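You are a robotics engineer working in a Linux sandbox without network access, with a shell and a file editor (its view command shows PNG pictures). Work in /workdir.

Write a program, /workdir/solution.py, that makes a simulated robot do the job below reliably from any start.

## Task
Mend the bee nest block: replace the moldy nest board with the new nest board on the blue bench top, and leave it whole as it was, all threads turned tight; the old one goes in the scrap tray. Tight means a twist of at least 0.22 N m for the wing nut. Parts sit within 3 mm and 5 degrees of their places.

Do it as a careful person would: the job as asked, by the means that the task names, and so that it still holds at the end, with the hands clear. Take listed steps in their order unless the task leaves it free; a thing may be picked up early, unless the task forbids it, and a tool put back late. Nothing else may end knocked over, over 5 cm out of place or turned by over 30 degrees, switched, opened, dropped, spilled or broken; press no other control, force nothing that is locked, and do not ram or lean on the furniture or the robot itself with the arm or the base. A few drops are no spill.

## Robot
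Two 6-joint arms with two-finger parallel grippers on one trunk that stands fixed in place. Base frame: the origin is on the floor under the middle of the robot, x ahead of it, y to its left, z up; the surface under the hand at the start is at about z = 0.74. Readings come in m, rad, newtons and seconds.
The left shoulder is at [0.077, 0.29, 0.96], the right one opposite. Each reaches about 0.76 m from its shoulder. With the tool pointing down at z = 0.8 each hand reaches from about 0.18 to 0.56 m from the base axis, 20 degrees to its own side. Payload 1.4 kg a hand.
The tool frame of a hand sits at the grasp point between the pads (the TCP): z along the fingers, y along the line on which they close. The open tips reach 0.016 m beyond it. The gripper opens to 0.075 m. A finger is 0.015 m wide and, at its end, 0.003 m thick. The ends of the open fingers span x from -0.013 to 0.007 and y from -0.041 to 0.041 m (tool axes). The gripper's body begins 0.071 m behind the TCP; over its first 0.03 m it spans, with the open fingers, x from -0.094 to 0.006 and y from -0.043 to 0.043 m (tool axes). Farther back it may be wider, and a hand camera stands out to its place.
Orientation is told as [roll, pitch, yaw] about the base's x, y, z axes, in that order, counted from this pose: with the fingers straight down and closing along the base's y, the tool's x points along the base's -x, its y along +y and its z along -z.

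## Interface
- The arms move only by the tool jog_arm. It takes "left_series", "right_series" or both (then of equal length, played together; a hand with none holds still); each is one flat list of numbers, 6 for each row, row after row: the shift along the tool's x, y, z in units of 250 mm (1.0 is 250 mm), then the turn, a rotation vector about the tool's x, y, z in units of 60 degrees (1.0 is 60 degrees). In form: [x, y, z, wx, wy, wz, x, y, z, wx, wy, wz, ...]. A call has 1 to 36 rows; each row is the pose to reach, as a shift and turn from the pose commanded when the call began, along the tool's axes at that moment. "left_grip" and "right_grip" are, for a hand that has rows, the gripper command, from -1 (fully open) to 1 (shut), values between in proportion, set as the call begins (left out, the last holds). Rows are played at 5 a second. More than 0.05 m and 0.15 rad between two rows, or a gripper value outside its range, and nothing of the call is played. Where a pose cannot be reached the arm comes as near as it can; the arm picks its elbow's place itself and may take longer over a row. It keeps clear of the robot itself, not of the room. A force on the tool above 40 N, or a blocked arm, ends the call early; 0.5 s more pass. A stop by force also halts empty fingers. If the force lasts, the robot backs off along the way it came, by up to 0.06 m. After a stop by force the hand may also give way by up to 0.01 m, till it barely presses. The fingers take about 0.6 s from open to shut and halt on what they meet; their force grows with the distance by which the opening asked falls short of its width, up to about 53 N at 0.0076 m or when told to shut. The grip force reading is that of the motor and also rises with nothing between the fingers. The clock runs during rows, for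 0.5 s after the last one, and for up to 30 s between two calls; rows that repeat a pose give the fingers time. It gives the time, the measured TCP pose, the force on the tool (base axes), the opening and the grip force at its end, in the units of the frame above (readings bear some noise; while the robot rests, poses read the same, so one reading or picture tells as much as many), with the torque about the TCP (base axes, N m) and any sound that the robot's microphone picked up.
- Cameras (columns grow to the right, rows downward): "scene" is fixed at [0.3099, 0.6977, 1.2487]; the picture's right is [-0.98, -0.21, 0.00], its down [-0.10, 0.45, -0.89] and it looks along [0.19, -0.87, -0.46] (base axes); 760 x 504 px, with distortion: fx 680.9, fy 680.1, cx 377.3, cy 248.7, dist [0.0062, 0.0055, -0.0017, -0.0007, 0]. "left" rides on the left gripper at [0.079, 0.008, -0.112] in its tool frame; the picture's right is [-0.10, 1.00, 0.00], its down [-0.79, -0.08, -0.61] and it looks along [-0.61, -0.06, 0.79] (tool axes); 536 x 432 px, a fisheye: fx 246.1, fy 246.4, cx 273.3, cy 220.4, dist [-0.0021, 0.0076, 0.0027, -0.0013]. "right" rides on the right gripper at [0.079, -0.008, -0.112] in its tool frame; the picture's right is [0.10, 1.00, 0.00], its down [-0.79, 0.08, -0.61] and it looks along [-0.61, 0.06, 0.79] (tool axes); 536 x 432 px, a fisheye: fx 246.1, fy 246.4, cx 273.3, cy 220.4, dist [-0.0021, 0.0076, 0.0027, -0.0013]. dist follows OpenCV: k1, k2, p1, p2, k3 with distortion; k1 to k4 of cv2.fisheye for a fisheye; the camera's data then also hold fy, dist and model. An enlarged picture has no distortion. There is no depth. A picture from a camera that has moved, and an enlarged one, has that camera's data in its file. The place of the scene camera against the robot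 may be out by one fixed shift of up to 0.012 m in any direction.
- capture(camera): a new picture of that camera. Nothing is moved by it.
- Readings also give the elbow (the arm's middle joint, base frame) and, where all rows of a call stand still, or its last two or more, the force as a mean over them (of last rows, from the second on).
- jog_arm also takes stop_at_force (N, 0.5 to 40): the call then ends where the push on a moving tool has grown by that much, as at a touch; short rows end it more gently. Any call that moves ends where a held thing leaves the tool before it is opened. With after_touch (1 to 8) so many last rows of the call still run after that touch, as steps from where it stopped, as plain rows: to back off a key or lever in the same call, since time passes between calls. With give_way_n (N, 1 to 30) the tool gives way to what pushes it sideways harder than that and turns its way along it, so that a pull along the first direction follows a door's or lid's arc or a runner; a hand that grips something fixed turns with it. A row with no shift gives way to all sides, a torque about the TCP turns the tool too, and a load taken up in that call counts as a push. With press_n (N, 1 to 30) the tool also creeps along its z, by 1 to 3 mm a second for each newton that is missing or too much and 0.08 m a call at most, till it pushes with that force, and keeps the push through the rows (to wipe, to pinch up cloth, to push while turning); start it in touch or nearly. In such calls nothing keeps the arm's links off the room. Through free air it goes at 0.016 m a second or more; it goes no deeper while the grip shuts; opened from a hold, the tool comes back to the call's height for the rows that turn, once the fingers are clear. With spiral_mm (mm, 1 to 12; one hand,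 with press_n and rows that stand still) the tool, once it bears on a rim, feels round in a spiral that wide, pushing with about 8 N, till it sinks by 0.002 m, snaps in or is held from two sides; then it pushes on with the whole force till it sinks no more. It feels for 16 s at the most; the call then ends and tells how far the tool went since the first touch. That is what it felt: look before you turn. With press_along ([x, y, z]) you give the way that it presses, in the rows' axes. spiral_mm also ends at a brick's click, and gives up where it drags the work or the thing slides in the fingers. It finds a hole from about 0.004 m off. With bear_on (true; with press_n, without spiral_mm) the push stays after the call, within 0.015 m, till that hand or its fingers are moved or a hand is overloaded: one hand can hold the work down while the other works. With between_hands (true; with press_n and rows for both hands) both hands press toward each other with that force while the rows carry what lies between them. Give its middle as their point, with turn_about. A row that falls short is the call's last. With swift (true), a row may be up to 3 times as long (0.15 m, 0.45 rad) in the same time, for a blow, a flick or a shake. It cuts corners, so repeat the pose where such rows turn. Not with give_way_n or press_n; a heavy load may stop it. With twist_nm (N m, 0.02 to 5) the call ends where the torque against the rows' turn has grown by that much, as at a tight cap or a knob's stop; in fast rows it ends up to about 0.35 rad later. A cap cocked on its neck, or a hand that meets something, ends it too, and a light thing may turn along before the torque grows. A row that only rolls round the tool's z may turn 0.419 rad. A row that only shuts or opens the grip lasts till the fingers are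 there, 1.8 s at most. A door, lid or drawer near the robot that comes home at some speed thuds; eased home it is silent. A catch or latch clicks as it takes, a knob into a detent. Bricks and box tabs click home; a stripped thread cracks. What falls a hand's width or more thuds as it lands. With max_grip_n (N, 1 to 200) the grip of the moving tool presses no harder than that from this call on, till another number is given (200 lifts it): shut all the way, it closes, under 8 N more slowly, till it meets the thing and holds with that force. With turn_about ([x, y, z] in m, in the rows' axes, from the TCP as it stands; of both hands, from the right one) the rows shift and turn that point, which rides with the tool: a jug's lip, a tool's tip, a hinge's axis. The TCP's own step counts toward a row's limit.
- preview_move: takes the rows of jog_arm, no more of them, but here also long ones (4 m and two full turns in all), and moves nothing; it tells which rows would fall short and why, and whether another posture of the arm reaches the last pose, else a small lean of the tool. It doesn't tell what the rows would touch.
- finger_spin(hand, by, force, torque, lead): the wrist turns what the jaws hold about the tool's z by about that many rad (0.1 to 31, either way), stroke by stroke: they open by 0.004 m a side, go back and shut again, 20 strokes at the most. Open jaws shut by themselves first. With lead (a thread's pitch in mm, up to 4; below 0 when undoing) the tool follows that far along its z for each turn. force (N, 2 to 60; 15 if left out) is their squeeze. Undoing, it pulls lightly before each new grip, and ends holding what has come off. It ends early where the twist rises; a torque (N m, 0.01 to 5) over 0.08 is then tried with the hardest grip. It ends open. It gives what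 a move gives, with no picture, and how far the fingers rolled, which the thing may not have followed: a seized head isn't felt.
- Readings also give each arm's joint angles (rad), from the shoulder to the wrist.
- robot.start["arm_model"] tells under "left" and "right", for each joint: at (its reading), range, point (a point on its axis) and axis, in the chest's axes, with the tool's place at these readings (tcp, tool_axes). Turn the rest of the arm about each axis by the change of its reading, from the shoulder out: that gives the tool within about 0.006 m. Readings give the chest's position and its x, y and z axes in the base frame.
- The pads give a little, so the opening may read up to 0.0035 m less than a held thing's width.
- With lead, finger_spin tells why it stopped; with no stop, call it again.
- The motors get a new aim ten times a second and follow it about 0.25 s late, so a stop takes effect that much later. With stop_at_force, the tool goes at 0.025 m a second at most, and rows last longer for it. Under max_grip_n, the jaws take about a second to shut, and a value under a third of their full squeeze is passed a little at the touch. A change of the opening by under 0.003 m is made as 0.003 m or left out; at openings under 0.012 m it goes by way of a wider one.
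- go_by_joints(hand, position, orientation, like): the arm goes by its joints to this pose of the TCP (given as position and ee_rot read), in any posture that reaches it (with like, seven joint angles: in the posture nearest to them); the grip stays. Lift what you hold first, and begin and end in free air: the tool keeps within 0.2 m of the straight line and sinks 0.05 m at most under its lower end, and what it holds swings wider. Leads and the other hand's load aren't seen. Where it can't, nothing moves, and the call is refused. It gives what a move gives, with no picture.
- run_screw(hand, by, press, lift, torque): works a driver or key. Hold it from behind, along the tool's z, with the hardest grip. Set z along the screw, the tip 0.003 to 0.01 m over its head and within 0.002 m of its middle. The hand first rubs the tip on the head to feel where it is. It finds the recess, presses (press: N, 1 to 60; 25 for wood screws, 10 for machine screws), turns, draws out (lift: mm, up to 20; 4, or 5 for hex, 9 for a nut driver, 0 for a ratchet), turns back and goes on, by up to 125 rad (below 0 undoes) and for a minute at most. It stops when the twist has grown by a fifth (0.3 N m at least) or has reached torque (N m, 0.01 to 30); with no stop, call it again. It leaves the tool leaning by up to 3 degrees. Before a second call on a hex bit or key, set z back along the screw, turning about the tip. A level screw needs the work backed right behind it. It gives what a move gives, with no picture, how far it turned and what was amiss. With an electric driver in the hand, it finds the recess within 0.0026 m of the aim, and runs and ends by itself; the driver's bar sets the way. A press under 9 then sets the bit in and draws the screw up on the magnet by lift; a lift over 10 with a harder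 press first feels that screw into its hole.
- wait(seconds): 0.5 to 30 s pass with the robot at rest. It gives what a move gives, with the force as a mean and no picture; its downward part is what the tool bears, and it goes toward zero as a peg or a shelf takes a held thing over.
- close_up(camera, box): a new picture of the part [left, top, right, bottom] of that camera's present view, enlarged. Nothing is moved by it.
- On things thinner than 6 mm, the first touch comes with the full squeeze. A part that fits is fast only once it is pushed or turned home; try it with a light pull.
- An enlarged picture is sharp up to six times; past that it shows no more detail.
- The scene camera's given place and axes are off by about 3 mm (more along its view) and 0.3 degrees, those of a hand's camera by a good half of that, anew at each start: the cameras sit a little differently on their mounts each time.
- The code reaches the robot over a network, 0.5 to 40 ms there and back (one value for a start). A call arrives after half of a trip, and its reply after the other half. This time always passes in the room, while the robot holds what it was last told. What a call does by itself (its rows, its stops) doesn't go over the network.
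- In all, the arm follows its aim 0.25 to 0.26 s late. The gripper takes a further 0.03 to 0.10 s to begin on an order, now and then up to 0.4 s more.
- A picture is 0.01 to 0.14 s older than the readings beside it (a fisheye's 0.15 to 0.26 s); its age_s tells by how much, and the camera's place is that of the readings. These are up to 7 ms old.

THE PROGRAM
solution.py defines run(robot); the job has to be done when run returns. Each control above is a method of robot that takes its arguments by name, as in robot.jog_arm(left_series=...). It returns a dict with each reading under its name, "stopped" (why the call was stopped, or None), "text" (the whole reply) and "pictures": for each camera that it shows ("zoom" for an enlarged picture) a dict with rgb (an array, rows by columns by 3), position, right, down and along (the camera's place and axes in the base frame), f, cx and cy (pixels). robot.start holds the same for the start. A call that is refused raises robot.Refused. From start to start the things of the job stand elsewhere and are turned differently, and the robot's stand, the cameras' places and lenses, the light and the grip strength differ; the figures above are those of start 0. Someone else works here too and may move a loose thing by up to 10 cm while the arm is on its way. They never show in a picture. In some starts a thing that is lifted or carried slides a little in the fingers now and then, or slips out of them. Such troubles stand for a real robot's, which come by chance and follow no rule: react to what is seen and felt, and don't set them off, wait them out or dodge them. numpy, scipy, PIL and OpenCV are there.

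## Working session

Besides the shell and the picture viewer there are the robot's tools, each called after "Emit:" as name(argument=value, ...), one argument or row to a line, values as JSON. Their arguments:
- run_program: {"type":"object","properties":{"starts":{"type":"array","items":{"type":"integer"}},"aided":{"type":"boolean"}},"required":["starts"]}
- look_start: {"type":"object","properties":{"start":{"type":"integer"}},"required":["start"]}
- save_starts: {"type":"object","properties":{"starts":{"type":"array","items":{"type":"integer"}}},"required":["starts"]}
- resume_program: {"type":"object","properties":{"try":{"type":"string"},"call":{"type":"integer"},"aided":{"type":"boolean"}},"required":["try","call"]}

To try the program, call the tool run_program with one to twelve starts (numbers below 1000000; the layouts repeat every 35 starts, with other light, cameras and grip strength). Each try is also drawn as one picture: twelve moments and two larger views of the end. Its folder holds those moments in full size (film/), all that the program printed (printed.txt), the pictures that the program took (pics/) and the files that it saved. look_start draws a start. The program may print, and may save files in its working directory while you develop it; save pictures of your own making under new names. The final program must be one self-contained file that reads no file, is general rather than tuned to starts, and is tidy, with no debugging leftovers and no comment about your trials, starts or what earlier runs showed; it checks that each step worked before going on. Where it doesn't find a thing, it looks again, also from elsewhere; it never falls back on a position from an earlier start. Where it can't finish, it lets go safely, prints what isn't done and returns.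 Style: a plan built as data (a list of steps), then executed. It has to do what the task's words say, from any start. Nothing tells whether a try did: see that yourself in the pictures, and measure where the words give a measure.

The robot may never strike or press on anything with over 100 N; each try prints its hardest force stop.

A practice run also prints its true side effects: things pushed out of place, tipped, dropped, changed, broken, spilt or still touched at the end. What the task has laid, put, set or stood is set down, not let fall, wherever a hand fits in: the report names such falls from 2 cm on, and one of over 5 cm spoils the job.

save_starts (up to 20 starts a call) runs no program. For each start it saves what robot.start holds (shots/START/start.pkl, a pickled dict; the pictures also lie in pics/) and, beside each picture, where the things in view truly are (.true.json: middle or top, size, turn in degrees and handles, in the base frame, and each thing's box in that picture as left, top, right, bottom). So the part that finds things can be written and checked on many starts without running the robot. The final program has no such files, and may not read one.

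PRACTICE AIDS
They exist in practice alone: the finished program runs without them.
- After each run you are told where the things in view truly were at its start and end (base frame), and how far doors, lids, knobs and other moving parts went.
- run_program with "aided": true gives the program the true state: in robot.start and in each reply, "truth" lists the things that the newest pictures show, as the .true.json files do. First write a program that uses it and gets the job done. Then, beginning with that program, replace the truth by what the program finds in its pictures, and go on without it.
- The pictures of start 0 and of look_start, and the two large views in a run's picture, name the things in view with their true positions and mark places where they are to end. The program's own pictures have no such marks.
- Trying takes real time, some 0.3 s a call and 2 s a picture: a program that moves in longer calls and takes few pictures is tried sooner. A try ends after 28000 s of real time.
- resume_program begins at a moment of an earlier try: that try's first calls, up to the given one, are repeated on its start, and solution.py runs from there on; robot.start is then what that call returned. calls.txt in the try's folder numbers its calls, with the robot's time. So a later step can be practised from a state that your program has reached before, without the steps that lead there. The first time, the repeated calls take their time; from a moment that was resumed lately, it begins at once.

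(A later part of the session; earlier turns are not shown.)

Emit:
run_program(
  starts=[138,106,109,110,112,121,126,130],
  aided=true,
)

```text
start 138: the program ran to its end; ended at 612 s after 399 calls; force stops 0; side effects: none; picture: runs/027_start138/film.png
truly, at the start (base frame, m): nest board middle [0.455, 0.085, 0.769], turned -30.0 degrees; nest board middle [0.455, 0.085, 0.784], turned -30.0 degrees; nest board middle [0.518, 0.395, 0.747], turned -173.0 degrees; nest board middle [0.455, 0.085, 0.814], turned -30.0 degrees; nest board middle [0.455, 0.085, 0.829], turned -30.0 degrees; roof board middle [0.455, 0.085, 0.845], turned -30.0 degrees; wing nut middle [0.426, 0.035, 0.862], turned -30.0 degrees; wing nut middle [0.484, 0.135, 0.862], turned -30.0 degrees; moldy nest board middle [0.455, 0.085, 0.799], turned -30.0 degrees; scrap tray top [0.428, -0.175, 0.744], turned -106.0 degrees; nest block foot middle [0.455, 0.085, 0.804], turned -30.0 degrees; scrap tray middle [0.428, -0.175, 0.751], turned -106.0 degrees; escape cone middle [0.32, -0.35, 0.766], turned -90.0 degrees; escape cone middle [0.32, -0.42, 0.766], turned -90.0 degrees
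truly, at the end (base frame, m): nest board middle [0.454, 0.087, 0.769], turned -29.0 degrees; nest board middle [0.454, 0.087, 0.784], turned -29.0 degrees; nest board middle [0.518, 0.395, 0.747], turned -173.0 degrees; nest board middle [0.454, 0.087, 0.814], turned -29.0 degrees; nest board middle [0.454, 0.087, 0.829], turned -29.0 degrees; roof board middle [0.454, 0.087, 0.845], turned -29.0 degrees; wing nut middle [0.426, 0.036, 0.862], turned -29.0 degrees; wing nut middle [0.362, 0.223, 0.749], turned 20.0 degrees; moldy nest board middle [0.454, 0.087, 0.799], turned -29.0 degrees; scrap tray top [0.428, -0.175, 0.744], turned -106.0 degrees; escape cone middle [0.32, -0.42, 0.766], turned -90.0 degrees; escape cone middle [0.32, -0.35, 0.766], turned -90.0 degrees; short batten middle [0.507, -0.43, 0.749], turned 0.0 degrees; short batten middle [0.507, -0.377, 0.749], turned 0.0 degrees; long batten middle [0.297, -0.735, 0.749], turned -90.0 degrees; scrap tray middle [0.428, -0.175, 0.751], turned -106.0 degrees
148 247s planted near 21 toppled
153 262s trying to fetch: wing nut 1 is not where it was
196 324s fetched TRUE d[ 2.1  3.8 -0.5] yaw -0 tilt 0
218 355s planted near 16 nut
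269 425s fetched TRUE d[ 2.8  3.6 -0.5] yaw 0 tilt 0
291 456s planted near 24 nut
322 501s fetched TRUE d[ 2.2  3.7 -0.5] yaw -0 tilt 0
344 531s planted near 20 nut
395 604s fetched TRUE d[ 2.5  3.1 -0.5] yaw 0 tilt 0
399 612s end real 619 s

start 106: the program ran to its end; ended at 656 s after 417 calls; force stops 0; side effects: none; picture: runs/027_start106/film.png
truly, at the start (base frame, m): nest board middle [0.405, 0.085, 0.769], turned -30.0 degrees; nest board middle [0.405, 0.085, 0.784], turned -30.0 degrees; nest board middle [0.376, 0.272, 0.747], turned 116.0 degrees; nest board middle [0.405, 0.085, 0.814], turned -30.0 degrees; nest board middle [0.405, 0.085, 0.829], turned -30.0 degrees; roof board middle [0.405, 0.085, 0.845], turned -30.0 degrees; wing nut middle [0.376, 0.035, 0.862], turned -30.0 degrees; wing nut middle [0.434, 0.135, 0.862], turned -30.0 degrees; moldy nest board middle [0.405, 0.085, 0.799], turned -30.0 degrees; scrap tray top [0.394, -0.133, 0.744], turned -94.0 degrees; scrap tray middle [0.394, -0.133, 0.751], turned -94.0 degrees; nest block foot middle [0.405, 0.085, 0.804], turned -30.0 degrees; escape cone middle [0.27, -0.35, 0.766], turned -90.0 degrees; frame feeder middle [0.5, 0.582, 0.795], turned -90.0 degrees; escape cone middle [0.27, -0.42, 0.766], turned -90.0 degrees
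truly, at the end (base frame, m): nest board middle [0.401, 0.086, 0.769], turned -27.0 degrees; nest board middle [0.401, 0.086, 0.784], turned -27.0 degrees; nest board middle [0.376, 0.272, 0.747], turned 116.0 degrees; nest board middle [0.401, 0.086, 0.814], turned -27.0 degrees; nest board middle [0.401, 0.086, 0.829], turned -27.0 degrees; roof board middle [0.401, 0.086, 0.845], turned -27.0 degrees; wing nut middle [0.375, 0.034, 0.862], turned -27.0 degrees; wing nut middle [0.286, 0.341, 0.749], turned -119.0 degrees; moldy nest board middle [0.401, 0.086, 0.799], turned -27.0 degrees; scrap tray top [0.394, -0.133, 0.744], turned -94.0 degrees; escape cone middle [0.27, -0.42, 0.766], turned -90.0 degrees; escape cone middle [0.27, -0.35, 0.766], turned -90.0 degrees; short batten middle [0.457, -0.43, 0.749], turned 0.0 degrees; short batten middle [0.457, -0.377, 0.749], turned 0.0 degrees; mini hive roof middle [0.32, 0.7, 0.755], turned -90.0 degrees; frame feeder middle [0.5, 0.582, 0.795], turned -90.0 degrees
151 257s planted end 26 nut
183 310s fetched TRUE d[ 6.   7.5 -0.5] yaw 1 tilt 0
207 348s planted near 27 nut
224 375s trying to fetch: wing nut 1 is not where it was
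265 434s fetched TRUE d[ 8.4  3.7 -0.5] yaw 1 tilt 0
288 468s planted end 15 nut
338 538s fetched TRUE d[ 6.1  6.2 -0.5] yaw 1 tilt 0
361 572s planted near 15 nut
413 648s fetched TRUE d[ 5.4  0.6 -0.5] yaw 1 tilt 0
417 656s end real 655 s

start 109: the program ran to its end; ended at 815 s after 518 calls; force stops 0; side effects: none; picture: runs/027_start109/film.png
truly, at the start (base frame, m): nest board middle [0.405, -0.065, 0.769], turned -30.0 degrees; nest board middle [0.405, -0.065, 0.784], turned -30.0 degrees; nest board middle [0.436, 0.206, 0.747], turned -149.0 degrees; nest board middle [0.405, -0.065, 0.814], turned -30.0 degrees; nest board middle [0.405, -0.065, 0.829], turned -30.0 degrees; roof board middle [0.405, -0.065, 0.845], turned -30.0 degrees; wing nut middle [0.376, -0.115, 0.862], turned -30.0 degrees; wing nut middle [0.434, -0.015, 0.862], turned -30.0 degrees; moldy nest board middle [0.405, -0.065, 0.799], turned -30.0 degrees; scrap tray top [0.424, -0.326, 0.744], turned -100.0 degrees; scrap tray middle [0.424, -0.326, 0.751], turned -100.0 degrees; nest block foot middle [0.405, -0.065, 0.804], turned -30.0 degrees; escape cone middle [0.27, -0.5, 0.766], turned -90.0 degrees; short batten middle [0.457, -0.527, 0.749], turned 0.0 degrees; escape cone middle [0.27, -0.57, 0.766], turned -90.0 degrees; short batten middle [0.457, -0.58, 0.749], turned 0.0 degrees
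truly, at the end (base frame, m): nest board middle [0.41, -0.063, 0.769], turned -32.0 degrees; nest board middle [0.41, -0.063, 0.784], turned -32.0 degrees; nest board middle [0.436, 0.206, 0.747], turned -149.0 degrees; nest board middle [0.41, -0.063, 0.814], turned -32.0 degrees; nest board middle [0.41, -0.063, 0.829], turned -32.0 degrees; roof board middle [0.41, -0.063, 0.845], turned -32.0 degrees; wing nut middle [0.379, -0.112, 0.862], turned -32.0 degrees; wing nut middle [0.534, -0.142, 0.749], turned -121.0 degrees; moldy nest board middle [0.41, -0.063, 0.799], turned -32.0 degrees; scrap tray top [0.424, -0.326, 0.744], turned -100.0 degrees; escape cone middle [0.27, -0.5, 0.766], turned -90.0 degrees; escape cone middle [0.27, -0.57, 0.766], turned -90.0 degrees; mini hive roof middle [0.32, 0.55, 0.755], turned -90.0 degrees; scrap tray middle [0.424, -0.326, 0.751], turned -100.0 degrees; mini frame middle [0.5, 0.477, 0.795], turned -90.0 degrees; frame feeder middle [0.5, 0.432, 0.795], turned -90.0 degrees
151 257s planted far 27 nut
155 268s trying to fetch: wing nut 1 is not where it was
188 305s trying to fetch: wing nut 1 is not where it was
266 406s fetched TRUE d[13.1 -2.4 -0.5] yaw -1 tilt 0
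290 442s planted near 20 nut
342 533s fetched TRUE d[17.2 -3.5 -0.5] yaw -1 tilt 0
365 571s planted near 16 nut
373 588s trying to fetch: the fingers did not get round wing nut 1
384 606s trying to fetch: the fingers did not get round wing nut 1
395 623s trying to fetch: the fingers did not get round wing nut 1
433 687s fetched TRUE d[17.7 -4.2 -0.5] yaw -0 tilt 0
477 747s planted far 25 nut
514 805s fetched TRUE d[12.4 -2.5 -0.5] yaw -1 tilt 0
518 815s end real 825 s

start 110: the program ran to its end; ended at 554 s after 385 calls; force stops 0; side effects: none; picture: runs/027_start110/film.png
truly, at the start (base frame, m): nest board middle [0.505, 0.085, 0.769], turned -30.0 degrees; nest board middle [0.505, 0.085, 0.784], turned -30.0 degrees; nest board middle [0.509, 0.301, 0.747], turned 117.0 degrees; nest board middle [0.505, 0.085, 0.814], turned -30.0 degrees; nest board middle [0.505, 0.085, 0.829], turned -30.0 degrees; roof board middle [0.505, 0.085, 0.845], turned -30.0 degrees; wing nut middle [0.476, 0.035, 0.862], turned -30.0 degrees; wing nut middle [0.534, 0.135, 0.862], turned -30.0 degrees; moldy nest board middle [0.505, 0.085, 0.799], turned -30.0 degrees; scrap tray top [0.454, -0.112, 0.744], turned -95.0 degrees; scrap tray middle [0.454, -0.112, 0.751], turned -95.0 degrees; nest block foot middle [0.505, 0.085, 0.804], turned -30.0 degrees; escape cone middle [0.37, -0.35, 0.766], turned -90.0 degrees; escape cone middle [0.37, -0.42, 0.766], turned -90.0 degrees
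truly, at the end (base frame, m): nest board middle [0.501, 0.088, 0.769], turned -33.0 degrees; nest board middle [0.501, 0.088, 0.784], turned -33.0 degrees; nest board middle [0.509, 0.301, 0.747], turned 117.0 degrees; nest board middle [0.501, 0.088, 0.814], turned -33.0 degrees; nest board middle [0.501, 0.088, 0.829], turned -33.0 degrees; roof board middle [0.501, 0.088, 0.845], turned -33.0 degrees; wing nut middle [0.469, 0.039, 0.862], turned -33.0 degrees; wing nut middle [0.453, 0.099, 0.771], turned 161.0 degrees; moldy nest board middle [0.501, 0.088, 0.799], turned -33.0 degrees; scrap tray top [0.454, -0.112, 0.744], turned -95.0 degrees; escape cone middle [0.37, -0.42, 0.766], turned -90.0 degrees; escape cone middle [0.37, -0.35, 0.766], turned -90.0 degrees; long batten middle [0.347, -0.735, 0.749], turned -90.0 degrees; mini hive roof middle [0.42, 0.7, 0.755], turned -90.0 degrees; short batten middle [0.557, -0.43, 0.749], turned 0.0 degrees
165 281s planted near 22 nut
196 326s fetched TRUE d[ 6.9 -8.3 -0.5] yaw -2 tilt 0
218 355s planted near 19 nut
250 402s fetched TRUE d[ 7.  -9.4 -0.5] yaw -2 tilt 0
322 476s planted near 15 toppled
326 489s trying to fetch: wing nut 1 is not where it was
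362 518s trying to fetch: there is no free spot within reach for wing nut 1
364 526s trying to fetch: there is no free spot within reach for wing nut 1
366 529s trying to fetch: there is no free spot within reach for wing nut 1
368 532s trying to fetch: there is no free spot within reach for wing nut 1
370 534s trying to fetch: there is no free spot within reach for wing nut 1
372 537s trying to fetch: there is no free spot within reach for wing nut 1
374 539s trying to fetch: there is no free spot within reach for wing nut 1
376 542s trying to fetch: there is no free spot within reach for wing nut 1
378 545s trying to fetch: there is no free spot within reach for wing nut 1
380 547s trying to fetch: there is no free spot within reach for wing nut 1
382 550s trying to fetch: there is no free spot within reach for wing nut 1
382 550s not done: fetch
385 554s end real 648 s

start 112: the program ran to its end; ended at 742 s after 451 calls; force stops 0; side effects: none; picture: runs/027_start112/film.png
truly, at the start (base frame, m): nest board middle [0.405, -0.015, 0.769], turned -30.0 degrees; nest board middle [0.405, -0.015, 0.784], turned -30.0 degrees; nest board middle [0.419, 0.199, 0.747], turned 138.0 degrees; nest board middle [0.405, -0.015, 0.814], turned -30.0 degrees; nest board middle [0.405, -0.015, 0.829], turned -30.0 degrees; roof board middle [0.405, -0.015, 0.845], turned -30.0 degrees; wing nut middle [0.376, -0.065, 0.862], turned -30.0 degrees; wing nut middle [0.434, 0.035, 0.862], turned -30.0 degrees; moldy nest board middle [0.405, -0.015, 0.799], turned -30.0 degrees; scrap tray top [0.355, -0.292, 0.744], turned -77.0 degrees; nest block foot middle [0.405, -0.015, 0.804], turned -30.0 degrees; scrap tray middle [0.355, -0.292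, 0.751], turned -77.0 degrees; escape cone middle [0.27, -0.45, 0.766], turned -90.0 degrees; leaflet middle [0.667, 0.062, 0.873], turned -99.0 degrees; escape cone middle [0.27, -0.52, 0.766], turned -90.0 degrees; short batten middle [0.457, -0.477, 0.749], turned 0.0 degrees
truly, at the end (base frame, m): nest board middle [0.394, -0.007, 0.769], turned -22.0 degrees; nest board middle [0.394, -0.007, 0.784], turned -22.0 degrees; nest board middle [0.419, 0.199, 0.747], turned 138.0 degrees; nest board middle [0.394, -0.007, 0.814], turned -22.0 degrees; nest board middle [0.394, -0.007, 0.829], turned -22.0 degrees; roof board middle [0.394, -0.007, 0.845], turned -22.0 degrees; wing nut middle [0.372, -0.06, 0.862], turned -22.0 degrees; wing nut middle [0.305, 0.115, 0.749], turned -141.0 degrees; moldy nest board middle [0.394, -0.007, 0.799], turned -22.0 degrees; scrap tray top [0.355, -0.292, 0.744], turned -77.0 degrees; escape cone middle [0.27, -0.45, 0.766], turned -90.0 degrees; escape cone middle [0.27, -0.52, 0.766], turned -90.0 degrees; scrap tray middle [0.355, -0.292, 0.751], turned -77.0 degrees; mini hive roof middle [0.32, 0.6, 0.755], turned -90.0 degrees; frame feeder middle [0.5, 0.482, 0.795], turned -90.0 degrees; short batten middle [0.457, -0.477, 0.749], turned 0.0 degrees
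155 266s planted near 23 nut
211 357s fetched TRUE d[ 6.2 -2.3 -0.5] yaw -1 tilt 0
235 400s planted far 19 nut
249 422s trying to fetch: wing nut 1 is not where it was
293 492s fetched TRUE d[ 5.7 -2.7 -0.5] yaw -1 tilt 0
324 535s planted near 21 nut
376 631s fetched TRUE d[ 5.5 -4.4 -0.5] yaw -1 tilt 0
398 663s planted near 26 nut
447 732s fetched TRUE d[ 4.3 -5.2 -0.5] yaw -1 tilt 0
451 742s end real 706 s

start 121: the program ran to its end; ended at 640 s after 410 calls; force stops 0; side effects: none; picture: runs/027_start121/film.png
truly, at the start (base frame, m): nest board middle [0.505, 0.135, 0.769], turned -30.0 degrees; nest board middle [0.505, 0.135, 0.784], turned -30.0 degrees; nest board middle [0.605, 0.367, 0.747], turned -86.0 degrees; nest board middle [0.505, 0.135, 0.814], turned -30.0 degrees; nest board middle [0.505, 0.135, 0.829], turned -30.0 degrees; roof board middle [0.505, 0.135, 0.845], turned -30.0 degrees; wing nut middle [0.476, 0.085, 0.862], turned -30.0 degrees; wing nut middle [0.534, 0.185, 0.862], turned -30.0 degrees; moldy nest board middle [0.505, 0.135, 0.799], turned -30.0 degrees; scrap tray top [0.469, -0.144, 0.744], turned -68.0 degrees; scrap tray middle [0.469, -0.144, 0.751], turned -68.0 degrees; nest block foot middle [0.505, 0.135, 0.804], turned -30.0 degrees; escape cone middle [0.37, -0.3, 0.766], turned -90.0 degrees; escape cone middle [0.37, -0.37, 0.766], turned -90.0 degrees
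truly, at the end (base frame, m): nest board middle [0.48, 0.124, 0.769], turned -27.0 degrees; nest board middle [0.48, 0.124, 0.784], turned -27.0 degrees; nest board middle [0.605, 0.367, 0.747], turned -86.0 degrees; nest board middle [0.48, 0.124, 0.814], turned -27.0 degrees; nest board middle [0.48, 0.124, 0.829], turned -27.0 degrees; roof board middle [0.48, 0.124, 0.845], turned -27.0 degrees; wing nut middle [0.454, 0.072, 0.862], turned -27.0 degrees; wing nut middle [0.376, 0.232, 0.749], turned -141.0 degrees; moldy nest board middle [0.48, 0.124, 0.799], turned -27.0 degrees; scrap tray top [0.469, -0.144, 0.744], turned -68.0 degrees; escape cone middle [0.37, -0.37, 0.766], turned -90.0 degrees; escape cone middle [0.37, -0.3, 0.766], turned -90.0 degrees; long batten middle [0.347, -0.685, 0.749], turned -90.0 degrees; long batten middle [0.4, -0.685, 0.749], turned -90.0 degrees; short batten middle [0.557, -0.38, 0.749], turned 0.0 degrees; short batten middle [0.557, -0.327, 0.749], turned 0.0 degrees
168 292s planted end 23 nut
175 305s trying to fetch: the fingers did not get round wing nut 1
186 321s trying to fetch: the fingers did not get round wing nut 1
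244 402s fetched TRUE d[17.9 -8.3 -0.5] yaw -1 tilt 0
267 434s planted near 21 nut
298 480s fetched TRUE d[17.2 -7.5 -0.5] yaw -0 tilt 0
320 509s planted near 15 nut
351 552s fetched TRUE d[16.4 -6.5 -0.5] yaw -1 tilt 0
374 585s planted near 27 nut
406 632s fetched TRUE d[16.5 -7.9 -0.5] yaw -1 tilt 0
410 640s end real 642 s

start 126: the program ran to its end; ended at 308 s after 178 calls; force stops 0; side effects: none; picture: runs/027_start126/film.png
truly, at the start (base frame, m): nest board middle [0.355, 0.085, 0.769], turned -30.0 degrees; nest board middle [0.355, 0.085, 0.784], turned -30.0 degrees; nest board middle [0.348, 0.283, 0.747], turned -56.0 degrees; nest board middle [0.355, 0.085, 0.814], turned -30.0 degrees; nest board middle [0.355, 0.085, 0.829], turned -30.0 degrees; roof board middle [0.355, 0.085, 0.845], turned -30.0 degrees; wing nut middle [0.326, 0.035, 0.862], turned -30.0 degrees; wing nut middle [0.384, 0.135, 0.862], turned -30.0 degrees; moldy nest board middle [0.355, 0.085, 0.799], turned -30.0 degrees; scrap tray top [0.456, -0.143, 0.744], turned -89.0 degrees; nest block foot middle [0.355, 0.085, 0.804], turned -30.0 degrees; scrap tray middle [0.456, -0.143, 0.751], turned -89.0 degrees; escape cone middle [0.22, -0.35, 0.766], turned -90.0 degrees; leaflet middle [0.695, 0.115, 0.873], turned -85.0 degrees; short batten middle [0.407, -0.377, 0.749], turned 0.0 degrees; escape cone middle [0.22, -0.42, 0.766], turned -90.0 degrees
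truly, at the end (base frame, m): nest board middle [0.352, 0.088, 0.769], turned -28.0 degrees; nest board middle [0.352, 0.088, 0.784], turned -28.0 degrees; nest board middle [0.348, 0.283, 0.747], turned -56.0 degrees; nest board middle [0.352, 0.088, 0.814], turned -28.0 degrees; nest board middle [0.352, 0.088, 0.829], turned -28.0 degrees; roof board middle [0.352, 0.088, 0.845], turned -28.0 degrees; wing nut middle [0.325, 0.037, 0.862], turned -28.0 degrees; wing nut middle [0.462, 0.128, 0.749], turned 122.0 degrees; moldy nest board middle [0.352, 0.088, 0.799], turned -28.0 degrees; scrap tray top [0.456, -0.143, 0.744], turned -89.0 degrees; escape cone middle [0.22, -0.42, 0.766], turned -90.0 degrees; escape cone middle [0.22, -0.35, 0.766], turned -90.0 degrees; short batten middle [0.407, -0.43, 0.749], turned 0.0 degrees; short batten middle [0.407, -0.377, 0.749], turned 0.0 degrees; frame feeder middle [0.45, 0.582, 0.795], turned -90.0 degrees; mini frame middle [0.45, 0.627, 0.795], turned -90.0 degrees
153 265s planted far 25 toppled
153 265s trying to fetch: no hand can get at wing nut 1
155 273s trying to fetch: no hand can get at wing nut 1
157 276s trying to fetch: no hand can get at wing nut 1
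159 279s trying to fetch: no hand can get at wing nut 1
161 282s trying to fetch: no hand can get at wing nut 1
163 284s trying to fetch: no hand can get at wing nut 1
165 288s trying to fetch: no hand can get at wing nut 1
167 290s trying to fetch: no hand can get at wing nut 1
169 293s trying to fetch: no hand can get at wing nut 1
171 296s trying to fetch: no hand can get at wing nut 1
173 299s trying to fetch: no hand can get at wing nut 1
175 302s trying to fetch: no hand can get at wing nut 1
175 302s not done: fetch
178 308s end real 347 s

start 130: the program ran to its end; ended at 357 s after 218 calls; force stops 0; side effects: nest foot was pushed out of place; picture: runs/027_start130/film.png
truly, at the start (base frame, m): nest board middle [0.505, -0.065, 0.769], turned -30.0 degrees; nest board middle [0.505, -0.065, 0.784], turned -30.0 degrees; nest board middle [0.428, 0.141, 0.747], turned -96.0 degrees; nest board middle [0.505, -0.065, 0.814], turned -30.0 degrees; nest board middle [0.505, -0.065, 0.829], turned -30.0 degrees; roof board middle [0.505, -0.065, 0.845], turned -30.0 degrees; wing nut middle [0.476, -0.115, 0.862], turned -30.0 degrees; wing nut middle [0.534, -0.015, 0.862], turned -30.0 degrees; moldy nest board middle [0.505, -0.065, 0.799], turned -30.0 degrees; scrap tray top [0.539, -0.292, 0.744], turned -73.0 degrees; scrap tray middle [0.539, -0.292, 0.751], turned -73.0 degrees; nest block foot middle [0.505, -0.065, 0.804], turned -30.0 degrees; escape cone middle [0.37, -0.5, 0.766], turned -90.0 degrees; escape cone middle [0.37, -0.57, 0.766], turned -90.0 degrees; short batten middle [0.557, -0.527, 0.749], turned 0.0 degrees
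truly, at the end (base frame, m): nest board middle [0.427, -0.025, 0.769], turned -26.0 degrees; nest board middle [0.427, -0.025, 0.784], turned -26.0 degrees; nest board middle [0.428, 0.141, 0.747], turned -96.0 degrees; nest board middle [0.427, -0.025, 0.814], turned -26.0 degrees; nest board middle [0.427, -0.025, 0.829], turned -26.0 degrees; roof board middle [0.427, -0.025, 0.845], turned -26.0 degrees; wing nut middle [0.402, -0.078, 0.862], turned -26.0 degrees; wing nut middle [0.511, 0.06, 0.749], turned -131.0 degrees; moldy nest board middle [0.427, -0.025, 0.799], turned -26.0 degrees; scrap tray top [0.539, -0.292, 0.744], turned -73.0 degrees; escape cone middle [0.37, -0.5, 0.766], turned -90.0 degrees; escape cone middle [0.37, -0.57, 0.766], turned -90.0 degrees; mini hive roof middle [0.42, 0.55, 0.755], turned -90.0 degrees; mini frame middle [0.6, 0.477, 0.795], turned -90.0 degrees; frame feeder middle [0.6, 0.432, 0.795], turned -90.0 degrees; scrap tray middle [0.539, -0.292, 0.751], turned -73.0 degrees
165 278s planted end 19 toppled
170 296s trying to fetch: wing nut 1 is not where it was
195 313s trying to fetch: no hand can get at wing nut 1
197 323s trying to fetch: no hand can get at wing nut 1
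199 326s trying to fetch: no hand can get at wing nut 1
201 329s trying to fetch: no hand can get at wing nut 1
203 332s trying to fetch: no hand can get at wing nut 1
205 335s trying to fetch: no hand can get at wing nut 1
207 339s trying to fetch: no hand can get at wing nut 1
209 342s trying to fetch: no hand can get at wing nut 1
211 345s trying to fetch: no hand can get at wing nut 1
213 348s trying to fetch: no hand can get at wing nut 1
215 351s trying to fetch: no hand can get at wing nut 1
215 351s not done: fetch
218 357s end real 424 s
```

```bash
cd /workdir/dev && cat mk.py && python3 mk.py && awk 'length>120' src/*.py; wc -l /workdir/solution.py; diff /workdir/solution.py solution_35of36.py
```

```text
#!/usr/bin/env python3
# mk.py [extra files...] -> solution.py
import glob,sys
s=''.join(open(f).read() for f in sorted(glob.glob('/workdir/dev/src/*.py')))
for f in sys.argv[1:]: s+='\n'+open(f).read()
compile(s,'solution.py','exec'); open('/workdir/solution.py','w').write(s); print(len(s.splitlines()),'lines')
2042 lines
2042 /workdir/solution.py
1201d1200
< NARROW = NUT[0] + 16 * MM
1242c1241
<     def merit(self, poses, grasps, place=None, opening=FULL_OPENING):
---
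>     def merit(self, poses, grasps, place=None):
1248c1247
<         hand = hand_points(opening)
---
>         hand = hand_points(FULL_OPENING)
1324c1323
<                            for lean in (9, -15, 22, -28, 32, 40) for yaw in range(0, 360, 15)])
---
>                            for lean in (9, -15, 22) for yaw in range(0, 360, 20)])
1331,1332c1330,1331
<         merit = self.merit(np.array([nut.pose(), *ends]), grasps, nut.base, NARROW)
<         merit = np.minimum(merit[..., :1], merit[..., 1:]) + 0.15 * grasps[:, None, 2, 2] ** 2
---
>         merit = self.merit(np.array([nut.pose(), *ends]), grasps, nut.base)
>         merit = np.minimum(merit[..., :1], merit[..., 1:]) + 0.2 * grasps[:, None, 2, 2] ** 2
1428,1430c1427,1429
<     def open_hand(self, arm, opening=FULL_OPENING):
<         if abs(arm.opening - opening) > 2 * MM:
<             arm.grip(opening)
---
>     def open_hand(self, arm):
>         if arm.opening < FULL_OPENING - 2 * MM:
>             arm.grip(FULL_OPENING)
1437c1436
<     def close_on(self, arm, part, grasp, opening=FULL_OPENING):
---
>     def close_on(self, arm, part, grasp):
1441c1440
<         self.open_hand(arm, opening)
---
>         self.open_hand(arm)
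1610c1609
<         self.close_on(arm, nut, grasp, NARROW)
---
>         self.close_on(arm, nut, grasp)
1613c1612
<         self.open_hand(arm, NARROW)
---
>         self.open_hand(arm)
```

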